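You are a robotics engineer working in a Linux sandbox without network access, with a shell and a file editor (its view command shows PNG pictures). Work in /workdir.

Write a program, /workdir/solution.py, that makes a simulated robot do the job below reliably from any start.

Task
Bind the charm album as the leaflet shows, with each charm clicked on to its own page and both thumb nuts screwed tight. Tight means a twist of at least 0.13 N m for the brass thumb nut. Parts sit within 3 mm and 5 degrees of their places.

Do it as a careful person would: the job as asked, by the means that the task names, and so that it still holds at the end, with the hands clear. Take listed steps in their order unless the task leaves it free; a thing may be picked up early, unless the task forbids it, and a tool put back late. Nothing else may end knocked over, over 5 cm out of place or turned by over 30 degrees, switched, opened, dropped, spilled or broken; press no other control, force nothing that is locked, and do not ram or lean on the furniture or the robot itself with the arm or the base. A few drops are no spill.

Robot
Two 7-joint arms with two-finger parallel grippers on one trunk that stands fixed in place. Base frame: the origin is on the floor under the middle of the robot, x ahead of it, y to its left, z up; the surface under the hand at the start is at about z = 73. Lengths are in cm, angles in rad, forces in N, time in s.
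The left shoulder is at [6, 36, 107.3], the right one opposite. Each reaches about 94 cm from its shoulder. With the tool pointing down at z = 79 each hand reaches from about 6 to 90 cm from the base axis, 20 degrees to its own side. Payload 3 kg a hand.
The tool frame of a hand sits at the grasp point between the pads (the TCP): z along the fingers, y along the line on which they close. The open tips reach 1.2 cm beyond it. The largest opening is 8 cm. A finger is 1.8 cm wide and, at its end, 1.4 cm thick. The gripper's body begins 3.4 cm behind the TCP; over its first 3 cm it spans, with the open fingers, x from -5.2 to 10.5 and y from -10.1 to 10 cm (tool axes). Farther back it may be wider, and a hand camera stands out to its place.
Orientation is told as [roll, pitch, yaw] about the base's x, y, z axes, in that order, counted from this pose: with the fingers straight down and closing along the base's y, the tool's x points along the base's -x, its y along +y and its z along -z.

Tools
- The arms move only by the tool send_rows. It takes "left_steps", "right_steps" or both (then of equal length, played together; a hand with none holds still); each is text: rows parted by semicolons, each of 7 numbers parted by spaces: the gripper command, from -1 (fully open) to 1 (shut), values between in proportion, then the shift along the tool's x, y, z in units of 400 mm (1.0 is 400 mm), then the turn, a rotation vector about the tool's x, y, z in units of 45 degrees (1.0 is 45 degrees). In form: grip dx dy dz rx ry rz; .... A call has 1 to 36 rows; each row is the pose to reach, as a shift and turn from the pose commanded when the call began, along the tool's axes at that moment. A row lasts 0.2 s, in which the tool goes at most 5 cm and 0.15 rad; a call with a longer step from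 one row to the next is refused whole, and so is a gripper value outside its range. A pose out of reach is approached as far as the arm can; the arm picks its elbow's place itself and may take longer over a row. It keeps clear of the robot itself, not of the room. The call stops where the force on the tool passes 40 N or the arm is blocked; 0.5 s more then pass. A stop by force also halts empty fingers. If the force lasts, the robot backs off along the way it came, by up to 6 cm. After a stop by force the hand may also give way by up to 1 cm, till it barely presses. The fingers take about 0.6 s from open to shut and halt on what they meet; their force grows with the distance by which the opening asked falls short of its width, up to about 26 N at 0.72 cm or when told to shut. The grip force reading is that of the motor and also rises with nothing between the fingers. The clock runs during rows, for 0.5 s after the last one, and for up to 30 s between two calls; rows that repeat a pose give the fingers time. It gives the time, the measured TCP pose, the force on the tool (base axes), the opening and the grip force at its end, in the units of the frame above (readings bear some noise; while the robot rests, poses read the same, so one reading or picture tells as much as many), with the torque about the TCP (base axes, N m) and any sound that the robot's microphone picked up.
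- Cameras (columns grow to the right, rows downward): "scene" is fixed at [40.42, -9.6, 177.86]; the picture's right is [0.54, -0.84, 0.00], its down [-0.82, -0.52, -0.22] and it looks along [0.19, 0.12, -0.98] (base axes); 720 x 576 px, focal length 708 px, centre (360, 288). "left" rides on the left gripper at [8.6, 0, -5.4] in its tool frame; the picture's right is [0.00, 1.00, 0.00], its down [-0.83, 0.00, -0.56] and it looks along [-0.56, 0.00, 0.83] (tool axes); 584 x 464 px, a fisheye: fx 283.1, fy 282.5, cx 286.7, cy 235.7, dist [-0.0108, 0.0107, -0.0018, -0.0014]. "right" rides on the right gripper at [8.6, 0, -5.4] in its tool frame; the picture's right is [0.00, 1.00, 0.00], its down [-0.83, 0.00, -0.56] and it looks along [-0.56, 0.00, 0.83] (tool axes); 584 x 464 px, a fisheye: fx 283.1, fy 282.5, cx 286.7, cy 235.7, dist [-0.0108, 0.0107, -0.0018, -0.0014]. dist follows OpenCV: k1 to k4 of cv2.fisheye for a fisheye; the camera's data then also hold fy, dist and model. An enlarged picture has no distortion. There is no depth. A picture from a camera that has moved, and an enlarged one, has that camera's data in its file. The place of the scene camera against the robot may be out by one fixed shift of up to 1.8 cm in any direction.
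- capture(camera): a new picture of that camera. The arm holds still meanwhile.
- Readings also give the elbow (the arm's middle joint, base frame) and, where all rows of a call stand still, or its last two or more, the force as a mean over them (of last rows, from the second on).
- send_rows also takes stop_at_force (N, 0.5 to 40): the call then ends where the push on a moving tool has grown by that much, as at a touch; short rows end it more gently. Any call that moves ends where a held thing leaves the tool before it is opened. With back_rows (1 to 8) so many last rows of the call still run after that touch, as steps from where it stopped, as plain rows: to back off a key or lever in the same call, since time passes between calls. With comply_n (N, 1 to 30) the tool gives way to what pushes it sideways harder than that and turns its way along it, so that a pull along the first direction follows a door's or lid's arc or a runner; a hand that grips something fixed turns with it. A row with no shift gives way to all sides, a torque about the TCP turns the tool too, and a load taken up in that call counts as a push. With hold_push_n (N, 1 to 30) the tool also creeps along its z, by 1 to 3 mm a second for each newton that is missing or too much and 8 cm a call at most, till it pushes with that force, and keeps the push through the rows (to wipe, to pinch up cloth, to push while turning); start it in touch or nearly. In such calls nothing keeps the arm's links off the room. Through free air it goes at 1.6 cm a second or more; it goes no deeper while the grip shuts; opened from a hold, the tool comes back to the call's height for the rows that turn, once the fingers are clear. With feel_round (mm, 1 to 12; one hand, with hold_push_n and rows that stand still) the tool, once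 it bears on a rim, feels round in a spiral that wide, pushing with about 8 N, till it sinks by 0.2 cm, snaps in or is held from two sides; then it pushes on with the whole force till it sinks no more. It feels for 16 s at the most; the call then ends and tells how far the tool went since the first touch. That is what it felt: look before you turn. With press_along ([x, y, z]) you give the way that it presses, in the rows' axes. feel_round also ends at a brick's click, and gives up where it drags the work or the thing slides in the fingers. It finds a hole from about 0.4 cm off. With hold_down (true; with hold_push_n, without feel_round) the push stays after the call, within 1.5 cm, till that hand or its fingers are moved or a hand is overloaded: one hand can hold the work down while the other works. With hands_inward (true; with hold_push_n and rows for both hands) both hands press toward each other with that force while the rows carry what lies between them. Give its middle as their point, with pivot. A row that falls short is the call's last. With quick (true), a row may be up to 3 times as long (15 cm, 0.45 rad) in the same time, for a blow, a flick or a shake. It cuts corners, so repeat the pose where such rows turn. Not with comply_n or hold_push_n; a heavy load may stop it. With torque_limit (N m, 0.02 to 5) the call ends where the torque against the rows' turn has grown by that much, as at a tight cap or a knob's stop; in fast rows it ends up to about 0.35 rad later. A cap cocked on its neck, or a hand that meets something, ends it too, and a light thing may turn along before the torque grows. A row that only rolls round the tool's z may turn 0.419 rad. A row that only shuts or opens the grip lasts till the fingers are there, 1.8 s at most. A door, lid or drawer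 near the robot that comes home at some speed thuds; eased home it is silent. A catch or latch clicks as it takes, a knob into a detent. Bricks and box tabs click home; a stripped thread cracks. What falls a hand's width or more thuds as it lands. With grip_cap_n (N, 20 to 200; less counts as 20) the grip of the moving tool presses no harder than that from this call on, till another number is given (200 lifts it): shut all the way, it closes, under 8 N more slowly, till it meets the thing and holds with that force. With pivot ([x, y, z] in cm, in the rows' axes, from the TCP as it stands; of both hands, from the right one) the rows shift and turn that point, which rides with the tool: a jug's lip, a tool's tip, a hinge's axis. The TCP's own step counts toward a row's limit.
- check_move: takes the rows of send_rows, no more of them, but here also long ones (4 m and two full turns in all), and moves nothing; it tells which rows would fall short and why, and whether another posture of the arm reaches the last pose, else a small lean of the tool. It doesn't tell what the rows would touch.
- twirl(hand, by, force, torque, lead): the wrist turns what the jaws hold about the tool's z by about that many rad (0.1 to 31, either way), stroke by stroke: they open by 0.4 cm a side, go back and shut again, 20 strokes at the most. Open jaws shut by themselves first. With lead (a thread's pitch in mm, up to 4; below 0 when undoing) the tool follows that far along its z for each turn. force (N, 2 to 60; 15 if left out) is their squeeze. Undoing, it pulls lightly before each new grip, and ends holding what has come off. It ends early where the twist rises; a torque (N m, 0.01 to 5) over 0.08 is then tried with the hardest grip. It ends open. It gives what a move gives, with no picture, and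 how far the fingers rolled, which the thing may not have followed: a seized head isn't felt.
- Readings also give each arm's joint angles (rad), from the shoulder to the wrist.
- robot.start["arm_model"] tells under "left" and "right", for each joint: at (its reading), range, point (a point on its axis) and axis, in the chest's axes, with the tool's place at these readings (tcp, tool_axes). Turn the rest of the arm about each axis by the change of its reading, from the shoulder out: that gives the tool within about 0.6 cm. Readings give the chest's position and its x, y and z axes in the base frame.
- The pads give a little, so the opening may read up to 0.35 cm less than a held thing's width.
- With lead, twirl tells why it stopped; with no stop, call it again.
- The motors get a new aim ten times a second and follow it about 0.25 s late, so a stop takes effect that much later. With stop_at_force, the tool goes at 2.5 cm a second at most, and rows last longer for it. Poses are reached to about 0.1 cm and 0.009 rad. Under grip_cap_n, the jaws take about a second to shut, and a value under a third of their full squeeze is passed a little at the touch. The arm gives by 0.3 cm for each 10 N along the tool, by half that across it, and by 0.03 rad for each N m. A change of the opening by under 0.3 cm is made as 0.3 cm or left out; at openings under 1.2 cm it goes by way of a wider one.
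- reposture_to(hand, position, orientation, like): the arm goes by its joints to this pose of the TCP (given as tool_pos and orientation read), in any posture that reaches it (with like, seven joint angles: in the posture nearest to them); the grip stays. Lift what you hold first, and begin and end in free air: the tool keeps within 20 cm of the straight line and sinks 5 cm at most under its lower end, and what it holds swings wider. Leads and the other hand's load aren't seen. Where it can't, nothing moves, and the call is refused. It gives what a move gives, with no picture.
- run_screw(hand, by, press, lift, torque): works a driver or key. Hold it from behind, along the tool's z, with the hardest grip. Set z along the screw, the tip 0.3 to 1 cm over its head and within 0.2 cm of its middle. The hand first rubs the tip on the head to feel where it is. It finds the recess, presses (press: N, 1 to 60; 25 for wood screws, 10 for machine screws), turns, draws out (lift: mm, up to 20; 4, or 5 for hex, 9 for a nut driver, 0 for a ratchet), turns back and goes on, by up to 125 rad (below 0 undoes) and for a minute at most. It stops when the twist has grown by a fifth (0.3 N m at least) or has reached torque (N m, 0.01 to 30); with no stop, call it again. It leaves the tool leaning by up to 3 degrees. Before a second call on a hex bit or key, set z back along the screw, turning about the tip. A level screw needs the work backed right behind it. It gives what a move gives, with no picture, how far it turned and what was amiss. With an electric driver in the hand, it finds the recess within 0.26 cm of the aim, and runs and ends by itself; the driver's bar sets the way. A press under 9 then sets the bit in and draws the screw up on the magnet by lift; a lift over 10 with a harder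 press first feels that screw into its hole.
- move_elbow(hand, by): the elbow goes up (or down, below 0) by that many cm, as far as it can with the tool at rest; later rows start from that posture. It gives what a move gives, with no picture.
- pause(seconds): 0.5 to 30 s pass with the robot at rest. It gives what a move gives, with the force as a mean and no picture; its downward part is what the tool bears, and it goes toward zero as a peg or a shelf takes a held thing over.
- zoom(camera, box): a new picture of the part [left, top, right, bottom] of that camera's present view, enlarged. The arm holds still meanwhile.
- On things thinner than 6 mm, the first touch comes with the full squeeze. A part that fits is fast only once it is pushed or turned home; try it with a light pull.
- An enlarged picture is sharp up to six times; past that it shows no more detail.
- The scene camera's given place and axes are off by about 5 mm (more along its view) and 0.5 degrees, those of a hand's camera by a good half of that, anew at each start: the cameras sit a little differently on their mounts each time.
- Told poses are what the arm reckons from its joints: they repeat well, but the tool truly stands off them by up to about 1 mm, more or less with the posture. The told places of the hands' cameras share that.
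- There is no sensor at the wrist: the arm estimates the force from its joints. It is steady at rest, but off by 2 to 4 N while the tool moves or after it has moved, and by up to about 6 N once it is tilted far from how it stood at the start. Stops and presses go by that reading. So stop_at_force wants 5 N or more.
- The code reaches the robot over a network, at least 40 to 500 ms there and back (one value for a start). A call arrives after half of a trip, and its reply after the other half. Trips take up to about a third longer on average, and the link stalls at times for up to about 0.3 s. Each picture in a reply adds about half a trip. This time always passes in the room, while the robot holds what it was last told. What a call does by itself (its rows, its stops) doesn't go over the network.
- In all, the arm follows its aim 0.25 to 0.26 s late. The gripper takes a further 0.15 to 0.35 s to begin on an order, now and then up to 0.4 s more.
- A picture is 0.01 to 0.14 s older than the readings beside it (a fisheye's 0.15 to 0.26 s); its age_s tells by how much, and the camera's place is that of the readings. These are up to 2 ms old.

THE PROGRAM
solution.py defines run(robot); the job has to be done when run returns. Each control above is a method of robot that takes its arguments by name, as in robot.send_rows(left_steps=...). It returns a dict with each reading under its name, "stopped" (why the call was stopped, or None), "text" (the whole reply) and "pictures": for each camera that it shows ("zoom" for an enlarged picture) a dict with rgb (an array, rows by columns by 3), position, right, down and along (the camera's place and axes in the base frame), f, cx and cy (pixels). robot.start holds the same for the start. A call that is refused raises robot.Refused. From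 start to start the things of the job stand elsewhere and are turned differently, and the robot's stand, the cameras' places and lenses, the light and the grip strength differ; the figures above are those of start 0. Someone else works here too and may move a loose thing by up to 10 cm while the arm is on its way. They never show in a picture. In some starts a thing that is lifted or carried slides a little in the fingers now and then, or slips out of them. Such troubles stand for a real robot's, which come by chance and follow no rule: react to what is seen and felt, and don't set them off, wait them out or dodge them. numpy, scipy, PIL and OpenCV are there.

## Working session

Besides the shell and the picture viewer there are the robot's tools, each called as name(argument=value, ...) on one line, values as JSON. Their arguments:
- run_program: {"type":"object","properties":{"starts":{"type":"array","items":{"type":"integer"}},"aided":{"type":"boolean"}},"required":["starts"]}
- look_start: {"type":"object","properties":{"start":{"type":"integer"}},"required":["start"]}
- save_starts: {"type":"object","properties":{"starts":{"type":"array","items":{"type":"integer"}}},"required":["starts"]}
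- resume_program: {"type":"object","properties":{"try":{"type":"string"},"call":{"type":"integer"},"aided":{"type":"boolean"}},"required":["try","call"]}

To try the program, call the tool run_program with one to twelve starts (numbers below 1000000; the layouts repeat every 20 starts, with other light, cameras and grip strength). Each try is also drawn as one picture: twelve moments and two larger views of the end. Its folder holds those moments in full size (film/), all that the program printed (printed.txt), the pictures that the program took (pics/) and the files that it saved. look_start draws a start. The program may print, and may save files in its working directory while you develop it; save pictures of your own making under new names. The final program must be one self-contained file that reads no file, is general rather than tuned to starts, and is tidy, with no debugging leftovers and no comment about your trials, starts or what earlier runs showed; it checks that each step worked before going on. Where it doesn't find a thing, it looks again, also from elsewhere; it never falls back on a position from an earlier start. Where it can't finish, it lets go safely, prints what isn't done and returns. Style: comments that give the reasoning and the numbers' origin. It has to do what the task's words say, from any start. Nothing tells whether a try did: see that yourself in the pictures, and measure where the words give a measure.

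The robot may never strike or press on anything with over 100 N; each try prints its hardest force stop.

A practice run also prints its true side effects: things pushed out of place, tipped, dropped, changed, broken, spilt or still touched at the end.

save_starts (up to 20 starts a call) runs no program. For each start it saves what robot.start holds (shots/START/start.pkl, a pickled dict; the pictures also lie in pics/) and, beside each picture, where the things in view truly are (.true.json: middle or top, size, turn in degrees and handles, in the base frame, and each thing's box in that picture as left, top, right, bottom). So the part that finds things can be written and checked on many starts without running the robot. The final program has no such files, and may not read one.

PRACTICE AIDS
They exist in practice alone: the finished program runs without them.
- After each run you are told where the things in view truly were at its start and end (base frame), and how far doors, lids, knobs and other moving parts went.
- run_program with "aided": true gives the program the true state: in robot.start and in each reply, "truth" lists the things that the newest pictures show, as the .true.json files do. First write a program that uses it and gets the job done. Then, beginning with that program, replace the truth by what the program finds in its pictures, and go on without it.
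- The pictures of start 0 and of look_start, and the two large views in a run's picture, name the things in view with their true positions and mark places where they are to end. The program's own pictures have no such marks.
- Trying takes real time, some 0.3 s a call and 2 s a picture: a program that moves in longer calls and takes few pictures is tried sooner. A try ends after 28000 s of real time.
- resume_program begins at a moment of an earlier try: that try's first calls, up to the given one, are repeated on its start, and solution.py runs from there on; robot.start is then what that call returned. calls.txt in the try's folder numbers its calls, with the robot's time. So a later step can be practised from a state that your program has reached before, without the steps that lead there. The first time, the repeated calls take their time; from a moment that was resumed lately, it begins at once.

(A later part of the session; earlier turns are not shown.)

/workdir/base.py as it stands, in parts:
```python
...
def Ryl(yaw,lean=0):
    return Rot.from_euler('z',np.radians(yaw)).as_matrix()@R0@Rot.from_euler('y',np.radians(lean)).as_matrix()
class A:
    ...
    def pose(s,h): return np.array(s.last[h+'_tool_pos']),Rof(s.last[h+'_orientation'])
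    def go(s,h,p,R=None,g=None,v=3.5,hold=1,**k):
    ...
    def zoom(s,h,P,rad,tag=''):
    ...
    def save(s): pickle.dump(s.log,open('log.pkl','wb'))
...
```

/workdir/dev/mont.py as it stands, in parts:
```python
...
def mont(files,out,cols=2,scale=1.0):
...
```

View /workdir/v/a.png

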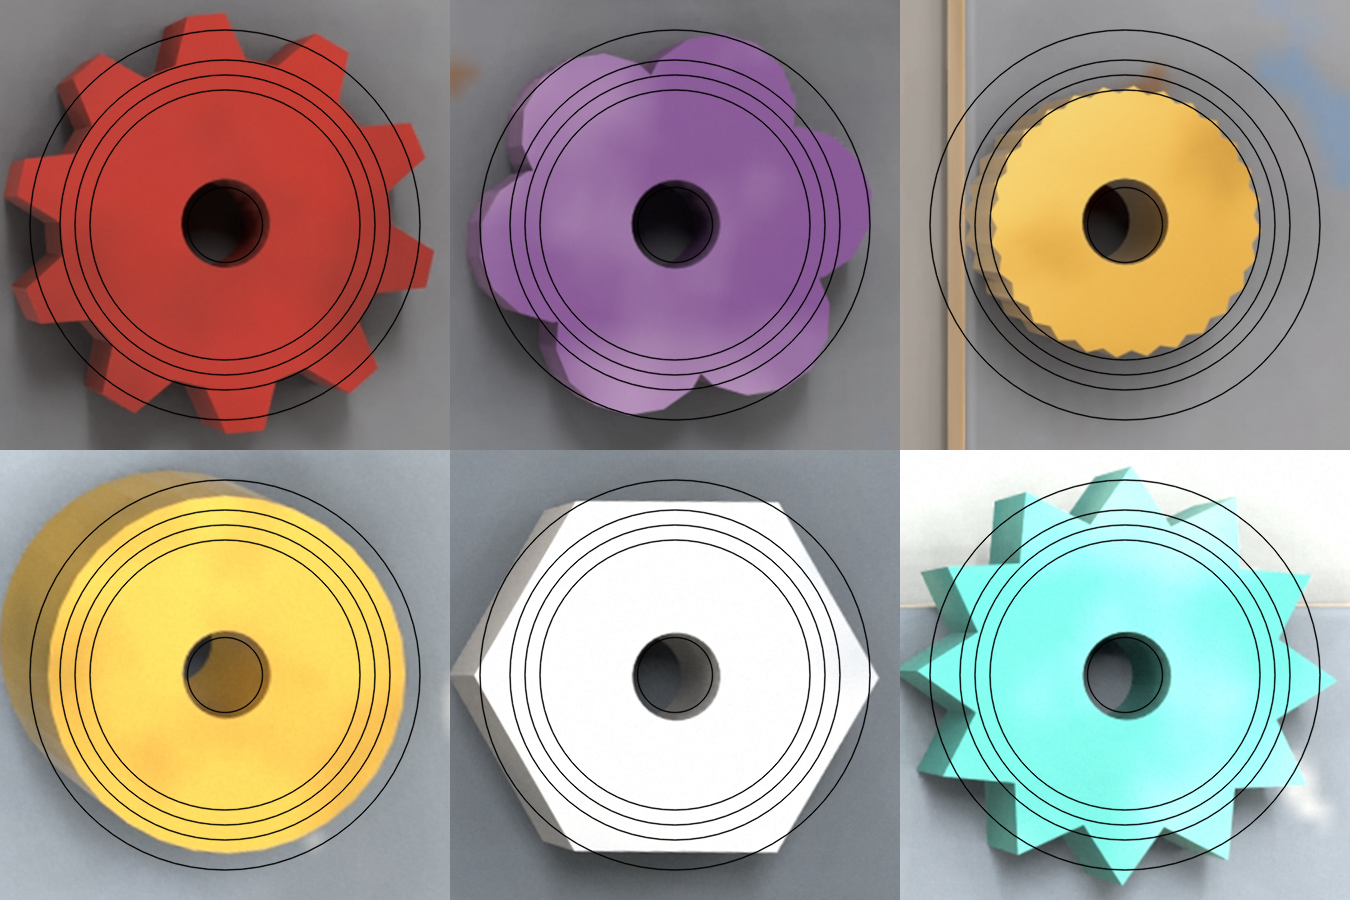

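```bash
cd /workdir; df -h . | tail -1; cat base.py > solution.py; cat >> solution.py <<'EOF'
def run(robot):
    a=A(robot)
    T=robot.start['truth']
    blk=[t for t in T if t['name'].startswith('black')][0]
    bx,by=blk['centre'][0],blk['centre'][1]+20
    a.log.append(dict(tag='start',start=robot.start))
    def cap(h,tag,box=None):
        r=robot.capture(camera=h) if box is None else robot.zoom(camera=h,box=box)
        a.log.append(dict(tag=tag,pic=r['pictures'][h if box is None else 'zoom'],h=h,p=a.pose(h)[0],R=a.pose(h)[1],gap=a.last[h+'_finger_gap'],truth=r.get('truth'),box=box))
    S={'left':1,'right':-1}
    for h in ('left','right'):
        a.go(h,(54,-8+S[h]*24,110),Ryl(0),hold=2); cap(h,'wide')
    for h in ('left','right'):
        s=S[h]; o='left' if h=='right' else 'right'
        a.go(o,(42,-s*50,105),Ryl(0))
        for y in (11,33):
            a.go(h,(bx-4.5,by+s*y,107),Ryl(0),hold=2); cap(h,'tile',[147,0,427,280])
        P=np.array([bx,by+s*20,75.3])
        for k,(dx,dy,dz) in enumerate(((4,0,11),(-4,5,11),(-4,-5,11))):
            a.go(h,P+[dx,dy,dz],Ryl(0),hold=2); a.zoom(h,P,7.2,'cal')
            if k==0:
                p,R=a.pose(h)
                for sg in (-1,1): a.zoom(h,p+R@[0,sg*4.6,0.2],1.8,'pad')
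        n=0
        for t in T:
            P=np.array(t['centre'])
            if (P[1]-by)*s>0 and 'page' not in t['name'] and 'cover' not in t['name'] and (t['tilt'] or P[2]<74.4 or (n<1 and P[0]<72 and 'strip' not in t['name'])):
                n+=not t['tilt']
                for dx,dy in ((4,-4),(-2,4)):
                    a.go(h,P+[min(dx,74-P[0]),dy,14],Ryl(0),hold=2); a.zoom(h,P,4.2 if 'strip' in t['name'] else 2.8,'part'); a.log[-1]['thing']=t
    a.save()
EOF
cp solution.py dev/collect1.py
```

```text
/dev/vda        252G  1.6G   80G   2% /
```

run_program(starts=[0,2,3,4,5,7,11,13,14,15], aided=true)

```text
start 0: the program ran to its end; ended at 57 s after 42 calls; force stops 0; side effects: none; picture: runs/006_start0/film.png
truly, at the start (base frame, cm): spine strip middle [52.9, 19.0, 74.5], turned -168.0 degrees; blue tag page middle [74.0, -23.0, 75.5], turned -90.0 degrees; spine strip middle [50.9, 31.1, 74.5], turned 33.0 degrees; yellow tag page middle [64.5, 17.0, 75.5], turned -90.0 degrees; spine strip middle [76.4, 5.8, 74.5], turned 52.0 degrees; green tag page middle [55.0, -23.0, 75.5], turned -90.0 degrees; spine strip middle [59.5, -5.4, 74.5], turned -166.0 degrees; pink tag page middle [74.0, 17.0, 75.5], turned -90.0 degrees; spine strip middle [58.7, 27.9, 74.5], turned 136.0 degrees; black album cover middle [64.5, -23.0, 75.5], turned -90.0 degrees; gold ring charm middle [57.1, 16.7, 74.5], turned 103.0 degrees; purple flower charm middle [61.4, -12.8, 74.5], turned -148.0 degrees; white hexagon charm middle [50.9, -4.1, 74.5], turned -80.0 degrees; teal sun charm middle [47.9, 17.1, 74.1], turned 118.0 degrees; red cog charm middle [74.9, -35.3, 74.5], turned -156.0 degrees; brass thumb nut middle [57.1, -32.1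, 74.6], turned 120.0 degrees
truly, at the end (base frame, cm): spine strip middle [52.9, 19.0, 74.5], turned -168.0 degrees; blue tag page middle [74.0, -23.0, 75.5], turned -90.0 degrees; spine strip middle [50.9, 31.1, 74.5], turned 33.0 degrees; yellow tag page middle [64.5, 17.0, 75.5], turned -90.0 degrees; spine strip middle [76.4, 5.8, 74.5], turned 52.0 degrees; green tag page middle [55.0, -23.0, 75.5], turned -90.0 degrees; spine strip middle [59.5, -5.4, 74.5], turned -166.0 degrees; pink tag page middle [74.0, 17.0, 75.5], turned -90.0 degrees; spine strip middle [58.7, 27.9, 74.5], turned 136.0 degrees; black album cover middle [64.5, -23.0, 75.5], turned -90.0 degrees; gold ring charm middle [57.1, 16.7, 74.5], turned 103.0 degrees; purple flower charm middle [61.4, -12.8, 74.5], turned -148.0 degrees; white hexagon charm middle [50.9, -4.1, 74.5], turned -80.0 degrees; teal sun charm middle [47.9, 17.1, 74.1], turned 118.0 degrees; red cog charm middle [74.9, -35.3, 74.5], turned -156.0 degrees; brass thumb nut middle [57.1, -32.1, 74.6], turned 120.0 degrees

start 2: the program ran to its end; ended at 45 s after 46 calls; force stops 0; side effects: none; picture: runs/006_start2/film.png
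truly, at the start (base frame, cm): spine strip middle [68.1, 20.0, 74.5], turned -126.0 degrees; blue tag page middle [79.0, -38.0, 75.5], turned -90.0 degrees; spine strip middle [79.5, -13.0, 74.5], turned -77.0 degrees; yellow tag page middle [69.5, 2.0, 75.5], turned -90.0 degrees; spine strip middle [83.4, 17.3, 74.5], turned 86.0 degrees; green tag page middle [60.0, -38.0, 75.5], turned -90.0 degrees; spine strip middle [54.0, -2.2, 74.5], turned 179.0 degrees; pink tag page middle [79.0, 2.0, 75.5], turned -90.0 degrees; spine strip middle [54.2, -11.1, 74.5], turned -148.0 degrees; black album cover middle [69.5, -38.0, 75.5], turned -90.0 degrees; gold ring charm middle [62.6, 23.1, 74.1], turned 179.0 degrees; purple flower charm middle [52.5, -40.4, 74.2], turned 93.0 degrees; white hexagon charm middle [55.1, 17.3, 74.5], turned 171.0 degrees; teal sun charm middle [59.4, 12.8, 74.5], turned 83.0 degrees; red cog charm middle [84.2, -44.3, 74.5], turned -127.0 degrees; brass thumb nut middle [58.9, -25.2, 74.6], turned 14.0 degrees
truly, at the end (base frame, cm): spine strip middle [68.1, 20.0, 74.5], turned -126.0 degrees; blue tag page middle [79.0, -38.0, 75.5], turned -90.0 degrees; spine strip middle [79.5, -13.0, 74.5], turned -77.0 degrees; yellow tag page middle [69.5, 2.0, 75.5], turned -90.0 degrees; spine strip middle [83.4, 17.3, 74.5], turned 86.0 degrees; green tag page middle [60.0, -38.0, 75.5], turned -90.0 degrees; spine strip middle [54.0, -2.2, 74.5], turned 179.0 degrees; pink tag page middle [79.0, 2.0, 75.5], turned -90.0 degrees; spine strip middle [54.2, -11.1, 74.5], turned -148.0 degrees; black album cover middle [69.5, -38.0, 75.5], turned -90.0 degrees; gold ring charm middle [62.6, 23.1, 74.1], turned 179.0 degrees; purple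 flower charm middle [52.5, -40.4, 74.2], turned 93.0 degrees; white hexagon charm middle [55.1, 17.3, 74.5], turned 171.0 degrees; teal sun charm middle [59.4, 12.8, 74.5], turned 83.0 degrees; red cog charm middle [84.2, -44.3, 74.5], turned -127.0 degrees; brass thumb nut middle [58.9, -25.2, 74.6], turned 14.0 degrees

start 3: the program ran to its end; ended at 45 s after 42 calls; force stops 0; side effects: none; picture: runs/006_start3/film.png
truly, at the start (base frame, cm): spine strip middle [54.1, 36.9, 74.5], turned -142.0 degrees; blue tag page middle [79.0, -18.0, 75.5], turned -90.0 degrees; spine strip middle [81.2, 7.6, 74.5], turned -36.0 degrees; yellow tag page middle [69.5, 22.0, 75.5], turned -90.0 degrees; spine strip middle [52.5, 13.1, 74.1], turned 26.0 degrees; green tag page middle [60.0, -18.0, 75.5], turned -90.0 degrees; spine strip middle [62.6, 32.6, 74.5], turned -99.0 degrees; pink tag page middle [79.0, 22.0, 75.5], turned -90.0 degrees; spine strip middle [60.3, 10.8, 74.5], turned 95.0 degrees; black album cover middle [69.5, -18.0, 75.5], turned -90.0 degrees; gold ring charm middle [64.6, 37.2, 74.5], turned -34.0 degrees; purple flower charm middle [60.4, -30.9, 74.5], turned -44.0 degrees; white hexagon charm middle [81.7, 30.9, 74.5], turned 130.0 degrees; teal sun charm middle [79.1, 13.7, 74.5], turned -110.0 degrees; red cog charm middle [81.0, 1.1, 74.5], turned 80.0 degrees; brass thumb nut middle [58.2, 17.8, 74.6], turned -32.0 degrees
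truly, at the end (base frame, cm): spine strip middle [54.1, 36.9, 74.5], turned -142.0 degrees; blue tag page middle [79.0, -18.0, 75.5], turned -90.0 degrees; spine strip middle [81.2, 7.6, 74.5], turned -36.0 degrees; yellow tag page middle [69.5, 22.0, 75.5], turned -90.0 degrees; spine strip middle [52.5, 13.1, 74.1], turned 26.0 degrees; green tag page middle [60.0, -18.0, 75.5], turned -90.0 degrees; spine strip middle [62.6, 32.6, 74.5], turned -99.0 degrees; pink tag page middle [79.0, 22.0, 75.5], turned -90.0 degrees; spine strip middle [60.3, 10.8, 74.5], turned 95.0 degrees; black album cover middle [69.5, -18.0, 75.5], turned -90.0 degrees; gold ring charm middle [64.6, 37.2, 74.5], turned -34.0 degrees; purple flower charm middle [60.4, -30.9, 74.5], turned -44.0 degrees; white hexagon charm middle [81.7, 30.9, 74.5], turned 130.0 degrees; teal sun charm middle [79.1, 13.7, 74.5], turned -110.0 degrees; red cog charm middle [81.0, 1.1, 74.5], turned 80.0 degrees; brass thumb nut middle [58.2, 17.8, 74.6], turned -32.0 degrees

start 4: the program ran to its end; ended at 46 s after 46 calls; force stops 0; side effects: none; picture: runs/006_start4/film.png
truly, at the start (base frame, cm): spine strip middle [48.6, -17.6, 74.5], turned -78.0 degrees; blue tag page middle [74.0, -33.0, 75.5], turned -90.0 degrees; spine strip middle [75.0, 17.8, 74.5], turned 9.0 degrees; yellow tag page middle [64.5, 7.0, 75.5], turned -90.0 degrees; spine strip middle [57.4, 3.9, 74.5], turned 15.0 degrees; green tag page middle [55.0, -33.0, 75.5], turned -90.0 degrees; spine strip middle [49.0, 18.5, 74.5], turned -30.0 degrees; pink tag page middle [74.0, 7.0, 75.5], turned -90.0 degrees; spine strip middle [58.4, -16.0, 74.5], turned 90.0 degrees; black album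 cover middle [64.5, -33.0, 75.5], turned -90.0 degrees; gold ring charm middle [73.0, -4.9, 74.5], turned 87.0 degrees; purple flower charm middle [69.8, -48.7, 74.5], turned 21.0 degrees; white hexagon charm middle [71.8, 24.0, 74.5], turned 9.0 degrees; teal sun charm middle [66.6, 22.7, 74.5], turned 138.0 degrees; red cog charm middle [59.7, -53.4, 74.2], turned 65.0 degrees; brass thumb nut middle [47.2, -33.4, 73.9], turned -91.0 degrees
truly, at the end (base frame, cm): spine strip middle [48.6, -17.6, 74.5], turned -78.0 degrees; blue tag page middle [74.0, -33.0, 75.5], turned -90.0 degrees; spine strip middle [75.0, 17.8, 74.5], turned 9.0 degrees; yellow tag page middle [64.5, 7.0, 75.5], turned -90.0 degrees; spine strip middle [57.4, 3.9, 74.5], turned 15.0 degrees; green tag page middle [55.0, -33.0, 75.5], turned -90.0 degrees; spine strip middle [49.0, 18.5, 74.5], turned -30.0 degrees; pink tag page middle [74.0, 7.0, 75.5], turned -90.0 degrees; spine strip middle [58.4, -16.0, 74.5], turned 90.0 degrees; black album cover middle [64.5, -33.0, 75.5], turned -90.0 degrees; gold ring charm middle [73.0, -4.9, 74.5], turned 87.0 degrees; purple flower charm middle [69.8, -48.7, 74.5], turned 21.0 degrees; white hexagon charm middle [71.8, 24.0, 74.5], turned 9.0 degrees; teal sun charm middle [66.6, 22.7, 74.5], turned 138.0 degrees; red cog charm middle [59.7, -53.4, 74.2], turned 65.0 degrees; brass thumb nut middle [47.2, -33.4, 73.9], turned -91.0 degrees

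start 5: the program ran to its end; ended at 47 s after 42 calls; force stops 0; side effects: none; picture: runs/006_start5/film.png
truly, at the start (base frame, cm): spine strip middle [77.5, 28.2, 74.5], turned 129.0 degrees; blue tag page middle [74.0, -23.0, 75.5], turned -90.0 degrees; spine strip middle [58.0, 36.7, 74.5], turned 135.0 degrees; yellow tag page middle [64.5, 17.0, 75.5], turned -90.0 degrees; spine strip middle [76.2, 6.5, 74.5], turned 159.0 degrees; green tag page middle [55.0, -23.0, 75.5], turned -90.0 degrees; spine strip middle [46.5, -4.0, 73.4], turned -180.0 degrees; pink tag page middle [74.0, 17.0, 75.5], turned -90.0 degrees; spine strip middle [50.6, 31.9, 74.5], turned 53.0 degrees; black album cover middle [64.5, -23.0, 75.5], turned -90.0 degrees; gold ring charm middle [56.5, 7.4, 74.5], turned -10.0 degrees; purple flower charm middle [69.4, -16.1, 74.5], turned -169.0 degrees; white hexagon charm middle [73.5, -1.0, 74.5], turned -51.0 degrees; teal sun charm middle [72.1, 35.0, 74.5], turned -95.0 degrees; red cog charm middle [49.2, -12.4, 74.5], turned -76.0 degrees; brass thumb nut middle [54.2, -0.5, 74.6], turned -78.0 degrees
truly, at the end (base frame, cm): spine strip middle [77.5, 28.2, 74.5], turned 129.0 degrees; blue tag page middle [74.0, -23.0, 75.5], turned -90.0 degrees; spine strip middle [58.0, 36.7, 74.5], turned 135.0 degrees; yellow tag page middle [64.5, 17.0, 75.5], turned -90.0 degrees; spine strip middle [76.2, 6.5, 74.5], turned 159.0 degrees; green tag page middle [55.0, -23.0, 75.5], turned -90.0 degrees; spine strip middle [46.5, -4.0, 73.4], turned -180.0 degrees; pink tag page middle [74.0, 17.0, 75.5], turned -90.0 degrees; spine strip middle [50.6, 31.9, 74.5], turned 53.0 degrees; black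 album cover middle [64.5, -23.0, 75.5], turned -90.0 degrees; gold ring charm middle [56.5, 7.4, 74.5], turned -10.0 degrees; purple flower charm middle [69.4, -16.1, 74.5], turned -169.0 degrees; white hexagon charm middle [73.5, -1.0, 74.5], turned -51.0 degrees; teal sun charm middle [72.1, 35.0, 74.5], turned -95.0 degrees; red cog charm middle [49.2, -12.4, 74.5], turned -76.0 degrees; brass thumb nut middle [54.2, -0.5, 74.6], turned -78.0 degrees

start 7: the program ran to its end; ended at 49 s after 42 calls; force stops 0; side effects: none; picture: runs/006_start7/film.png
truly, at the start (base frame, cm): spine strip middle [42.4, 21.5, 73.9], turned 3.0 degrees; blue tag page middle [69.0, -23.0, 75.5], turned -90.0 degrees; spine strip middle [46.7, -1.0, 74.5], turned 81.0 degrees; yellow tag page middle [59.5, 17.0, 75.5], turned -90.0 degrees; spine strip middle [64.8, 28.9, 74.5], turned -47.0 degrees; green tag page middle [50.0, -23.0, 75.5], turned -90.0 degrees; spine strip middle [70.9, 6.8, 74.5], turned -70.0 degrees; pink tag page middle [69.0, 17.0, 75.5], turned -90.0 degrees; spine strip middle [57.9, 6.0, 74.5], turned 90.0 degrees; black album cover middle [59.5, -23.0, 75.5], turned -90.0 degrees; gold ring charm middle [64.3, 9.3, 74.5], turned 65.0 degrees; purple flower charm middle [73.2, -30.9, 74.5], turned 80.0 degrees; white hexagon charm middle [45.7, 14.7, 74.5], turned 173.0 degrees; teal sun charm middle [70.9, 31.1, 74.5], turned -123.0 degrees; red cog charm middle [44.0, -34.5, 74.5], turned 83.0 degrees; brass thumb nut middle [53.2, -3.3, 74.6], turned 110.0 degrees
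truly, at the end (base frame, cm): spine strip middle [42.4, 21.5, 73.9], turned 3.0 degrees; blue tag page middle [69.0, -23.0, 75.5], turned -90.0 degrees; spine strip middle [46.7, -1.0, 74.5], turned 81.0 degrees; yellow tag page middle [59.5, 17.0, 75.5], turned -90.0 degrees; spine strip middle [64.8, 28.9, 74.5], turned -47.0 degrees; green tag page middle [50.0, -23.0, 75.5], turned -90.0 degrees; spine strip middle [70.9, 6.8, 74.5], turned -70.0 degrees; pink tag page middle [69.0, 17.0, 75.5], turned -90.0 degrees; spine strip middle [57.9, 6.0, 74.5], turned 90.0 degrees; black album cover middle [59.5, -23.0, 75.5], turned -90.0 degrees; gold ring charm middle [64.3, 9.3, 74.5], turned 65.0 degrees; purple flower charm middle [73.2, -30.9, 74.5], turned 80.0 degrees; white hexagon charm middle [45.7, 14.7, 74.5], turned 173.0 degrees; teal sun charm middle [70.9, 31.1, 74.5], turned -123.0 degrees; red cog charm middle [44.0, -34.5, 74.5], turned 83.0 degrees; brass thumb nut middle [53.2, -3.3, 74.6], turned 110.0 degrees

start 11: the program ran to its end; ended at 50 s after 42 calls; force stops 0; side effects: none; picture: runs/006_start11/film.png
truly, at the start (base frame, cm): spine strip middle [75.8, 41.3, 74.5], turned 33.0 degrees; blue tag page middle [74.0, -18.0, 75.5], turned -90.0 degrees; spine strip middle [56.5, 40.8, 74.5], turned -8.0 degrees; yellow tag page middle [64.5, 22.0, 75.5], turned -90.0 degrees; spine strip middle [75.1, 10.4, 74.5], turned 66.0 degrees; green tag page middle [55.0, -18.0, 75.5], turned -90.0 degrees; spine strip middle [60.4, 12.7, 74.5], turned -108.0 degrees; pink tag page middle [74.0, 22.0, 75.5], turned -90.0 degrees; spine strip middle [56.2, 0.8, 74.5], turned 27.0 degrees; black album cover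 middle [64.5, -18.0, 75.5], turned -90.0 degrees; gold ring charm middle [70.5, 28.5, 74.5], turned 30.0 degrees; purple flower charm middle [49.8, -10.2, 74.5], turned 55.0 degrees; white hexagon charm middle [54.0, 31.5, 74.5], turned 61.0 degrees; teal sun charm middle [48.0, 22.0, 74.2], turned -155.0 degrees; red cog charm middle [70.3, -33.5, 74.5], turned 64.0 degrees; brass thumb nut middle [49.1, -20.0, 74.6], turned -124.0 degrees
truly, at the end (base frame, cm): spine strip middle [75.8, 41.3, 74.5], turned 33.0 degrees; blue tag page middle [74.0, -18.0, 75.5], turned -90.0 degrees; spine strip middle [56.5, 40.8, 74.5], turned -8.0 degrees; yellow tag page middle [64.5, 22.0, 75.5], turned -90.0 degrees; spine strip middle [75.1, 10.4, 74.5], turned 66.0 degrees; green tag page middle [55.0, -18.0, 75.5], turned -90.0 degrees; spine strip middle [60.4, 12.7, 74.5], turned -108.0 degrees; pink tag page middle [74.0, 22.0, 75.5], turned -90.0 degrees; spine strip middle [56.2, 0.8, 74.5], turned 27.0 degrees; black album cover middle [64.5, -18.0, 75.5], turned -90.0 degrees; gold ring charm middle [70.5, 28.5, 74.5], turned 30.0 degrees; purple flower charm middle [49.8, -10.2, 74.5], turned 55.0 degrees; white hexagon charm middle [54.0, 31.5, 74.5], turned 61.0 degrees; teal sun charm middle [48.0, 22.0, 74.2], turned -155.0 degrees; red cog charm middle [70.3, -33.5, 74.5], turned 64.0 degrees; brass thumb nut middle [49.1, -20.0, 74.6], turned -124.0 degrees

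start 13: the program ran to its end; ended at 79 s after 54 calls; force stops 0; side effects: none; picture: runs/006_start13/film.png
truly, at the start (base frame, cm): spine strip middle [75.2, 14.4, 74.2], turned -20.0 degrees; blue tag page middle [69.0, -38.0, 75.5], turned -90.0 degrees; spine strip middle [46.5, -13.0, 74.5], turned 111.0 degrees; yellow tag page middle [59.5, 2.0, 75.5], turned -90.0 degrees; spine strip middle [52.9, 21.0, 74.5], turned 103.0 degrees; green tag page middle [50.0, -38.0, 75.5], turned -90.0 degrees; spine strip middle [70.7, -14.2, 74.5], turned 101.0 degrees; pink tag page middle [69.0, 2.0, 75.5], turned -90.0 degrees; spine strip middle [43.1, -18.6, 74.4], turned 55.0 degrees; black album cover middle [59.5, -38.0, 75.5], turned -90.0 degrees; gold ring charm middle [59.5, -7.5, 74.5], turned -60.0 degrees; purple flower charm middle [67.8, -47.6, 74.5], turned -108.0 degrees; white hexagon charm middle [42.4, 14.4, 74.1], turned -88.0 degrees; teal sun charm middle [53.0, -10.8, 74.5], turned 88.0 degrees; red cog charm middle [51.3, -22.1, 74.5], turned 54.0 degrees; brass thumb nut middle [41.3, -5.6, 73.5], turned -90.0 degrees
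truly, at the end (base frame, cm): spine strip middle [75.2, 14.4, 74.2], turned -20.0 degrees; blue tag page middle [69.0, -38.0, 75.5], turned -90.0 degrees; spine strip middle [46.5, -13.0, 74.5], turned 111.0 degrees; yellow tag page middle [59.5, 2.0, 75.5], turned -90.0 degrees; spine strip middle [52.9, 21.0, 74.5], turned 103.0 degrees; green tag page middle [50.0, -38.0, 75.5], turned -90.0 degrees; spine strip middle [70.7, -14.2, 74.5], turned 101.0 degrees; pink tag page middle [69.0, 2.0, 75.5], turned -90.0 degrees; spine strip middle [43.1, -18.6, 74.4], turned 55.0 degrees; black album cover middle [59.5, -38.0, 75.5], turned -90.0 degrees; gold ring charm middle [59.5, -7.5, 74.5], turned -60.0 degrees; purple flower charm middle [67.8, -47.6, 74.5], turned -108.0 degrees; white hexagon charm middle [42.4, 14.4, 74.1], turned -88.0 degrees; teal sun charm middle [53.0, -10.8, 74.5], turned 88.0 degrees; red cog charm middle [51.3, -22.1, 74.5], turned 54.0 degrees; brass thumb nut middle [41.3, -5.6, 73.5], turned -90.0 degrees

start 14: the program ran to its end; ended at 48 s after 46 calls; force stops 0; side effects: none; picture: runs/006_start14/film.png
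truly, at the start (base frame, cm): spine strip middle [72.1, 32.7, 74.2], turned -60.0 degrees; blue tag page middle [74.0, -28.0, 75.5], turned -90.0 degrees; spine strip middle [55.4, 32.9, 74.2], turned -126.0 degrees; yellow tag page middle [64.5, 12.0, 75.5], turned -90.0 degrees; spine strip middle [49.8, -2.6, 74.5], turned 97.0 degrees; green tag page middle [55.0, -28.0, 75.5], turned -90.0 degrees; spine strip middle [62.5, 1.2, 74.5], turned 91.0 degrees; pink tag page middle [74.0, 12.0, 75.5], turned -90.0 degrees; spine strip middle [48.0, -21.4, 74.3], turned 151.0 degrees; black album cover middle [64.5, -28.0, 75.5], turned -90.0 degrees; gold ring charm middle [74.4, 25.1, 74.5], turned -26.0 degrees; purple flower charm middle [73.0, -37.4, 74.5], turned 72.0 degrees; white hexagon charm middle [49.7, 2.8, 74.5], turned 87.0 degrees; teal sun charm middle [68.9, 19.3, 74.5], turned -156.0 degrees; red cog charm middle [73.0, -46.4, 74.5], turned 137.0 degrees; brass thumb nut middle [77.5, -14.7, 74.6], turned 39.0 degrees
truly, at the end (base frame, cm): spine strip middle [72.1, 32.7, 74.2], turned -60.0 degrees; blue tag page middle [74.0, -28.0, 75.5], turned -90.0 degrees; spine strip middle [55.4, 32.9, 74.2], turned -126.0 degrees; yellow tag page middle [64.5, 12.0, 75.5], turned -90.0 degrees; spine strip middle [49.8, -2.6, 74.5], turned 97.0 degrees; green tag page middle [55.0, -28.0, 75.5], turned -90.0 degrees; spine strip middle [62.5, 1.2, 74.5], turned 91.0 degrees; pink tag page middle [74.0, 12.0, 75.5], turned -90.0 degrees; spine strip middle [48.0, -21.4, 74.3], turned 151.0 degrees; black album cover middle [64.5, -28.0, 75.5], turned -90.0 degrees; gold ring charm middle [74.4, 25.1, 74.5], turned -26.0 degrees; purple flower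 charm middle [73.0, -37.4, 74.5], turned 72.0 degrees; white hexagon charm middle [49.7, 2.8, 74.5], turned 87.0 degrees; teal sun charm middle [68.9, 19.3, 74.5], turned -156.0 degrees; red cog charm middle [73.0, -46.4, 74.5], turned 137.0 degrees; brass thumb nut middle [77.5, -14.7, 74.6], turned 39.0 degrees

start 15: the program ran to its end; ended at 50 s after 50 calls; force stops 0; side effects: none; picture: runs/006_start15/film.png
truly, at the start (base frame, cm): spine strip middle [47.1, -8.2, 74.5], turned 72.0 degrees; blue tag page middle [64.0, -38.0, 75.5], turned -90.0 degrees; spine strip middle [37.4, 1.4, 74.2], turned 82.0 degrees; yellow tag page middle [54.5, 2.0, 75.5], turned -90.0 degrees; spine strip middle [37.7, -22.1, 74.2], turned 44.0 degrees; green tag page middle [45.0, -38.0, 75.5], turned -90.0 degrees; spine strip middle [66.4, -26.0, 74.5], turned -114.0 degrees; pink tag page middle [64.0, 2.0, 75.5], turned -90.0 degrees; spine strip middle [41.8, -14.5, 74.5], turned 24.0 degrees; black album cover middle [54.5, -38.0, 75.5], turned -90.0 degrees; gold ring charm middle [59.3, -0.3, 74.5], turned 53.0 degrees; purple flower charm middle [38.8, -35.5, 74.5], turned 128.0 degrees; white hexagon charm middle [56.4, 20.4, 74.5], turned 121.0 degrees; teal sun charm middle [62.4, 23.0, 74.0], turned -20.0 degrees; red cog charm middle [60.0, -50.9, 74.5], turned 24.0 degrees; brass thumb nut middle [46.6, -3.4, 74.6], turned 65.0 degrees
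truly, at the end (base frame, cm): spine strip middle [47.1, -8.2, 74.5], turned 72.0 degrees; blue tag page middle [64.0, -38.0, 75.5], turned -90.0 degrees; spine strip middle [37.4, 1.4, 74.2], turned 82.0 degrees; yellow tag page middle [54.5, 2.0, 75.5], turned -90.0 degrees; spine strip middle [37.7, -22.1, 74.2], turned 44.0 degrees; green tag page middle [45.0, -38.0, 75.5], turned -90.0 degrees; spine strip middle [66.4, -26.0, 74.5], turned -114.0 degrees; pink tag page middle [64.0, 2.0, 75.5], turned -90.0 degrees; spine strip middle [41.8, -14.5, 74.5], turned 24.0 degrees; black album cover middle [54.5, -38.0, 75.5], turned -90.0 degrees; gold ring charm middle [59.3, -0.3, 74.5], turned 53.0 degrees; purple flower charm middle [38.8, -35.5, 74.5], turned 128.0 degrees; white hexagon charm middle [56.4, 20.4, 74.5], turned 121.0 degrees; teal sun charm middle [62.4, 23.0, 74.0], turned -20.0 degrees; red cog charm middle [60.0, -50.9, 74.5], turned 24.0 degrees; brass thumb nut middle [46.6, -3.4, 74.6], turned 65.0 degrees
```

```bash
cd /workdir
cd dev; python3 -c "
import pickle,mont,cv2,numpy as np
ims=[];parts=[]
for s in (0,2,3,4,5,7,11,13,14,15):
    L=pickle.load(open(f'../runs/006_start{s}/log.pkl','rb'))
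    if s in (2,13): ims+=[l['pic']['rgb'][...,::-1] for l in L if l['tag']=='tile']
    P=[l for l in L if l['tag']=='part']
    parts+=[l['pic']['rgb'][...,::-1] for l in P if l['thing']['tilt']]
mont.mont(ims,'../v/a.png',4,.75); mont.mont(parts,'../v/b.png',8,.36); print(len(parts))
"
```

```text
38
```

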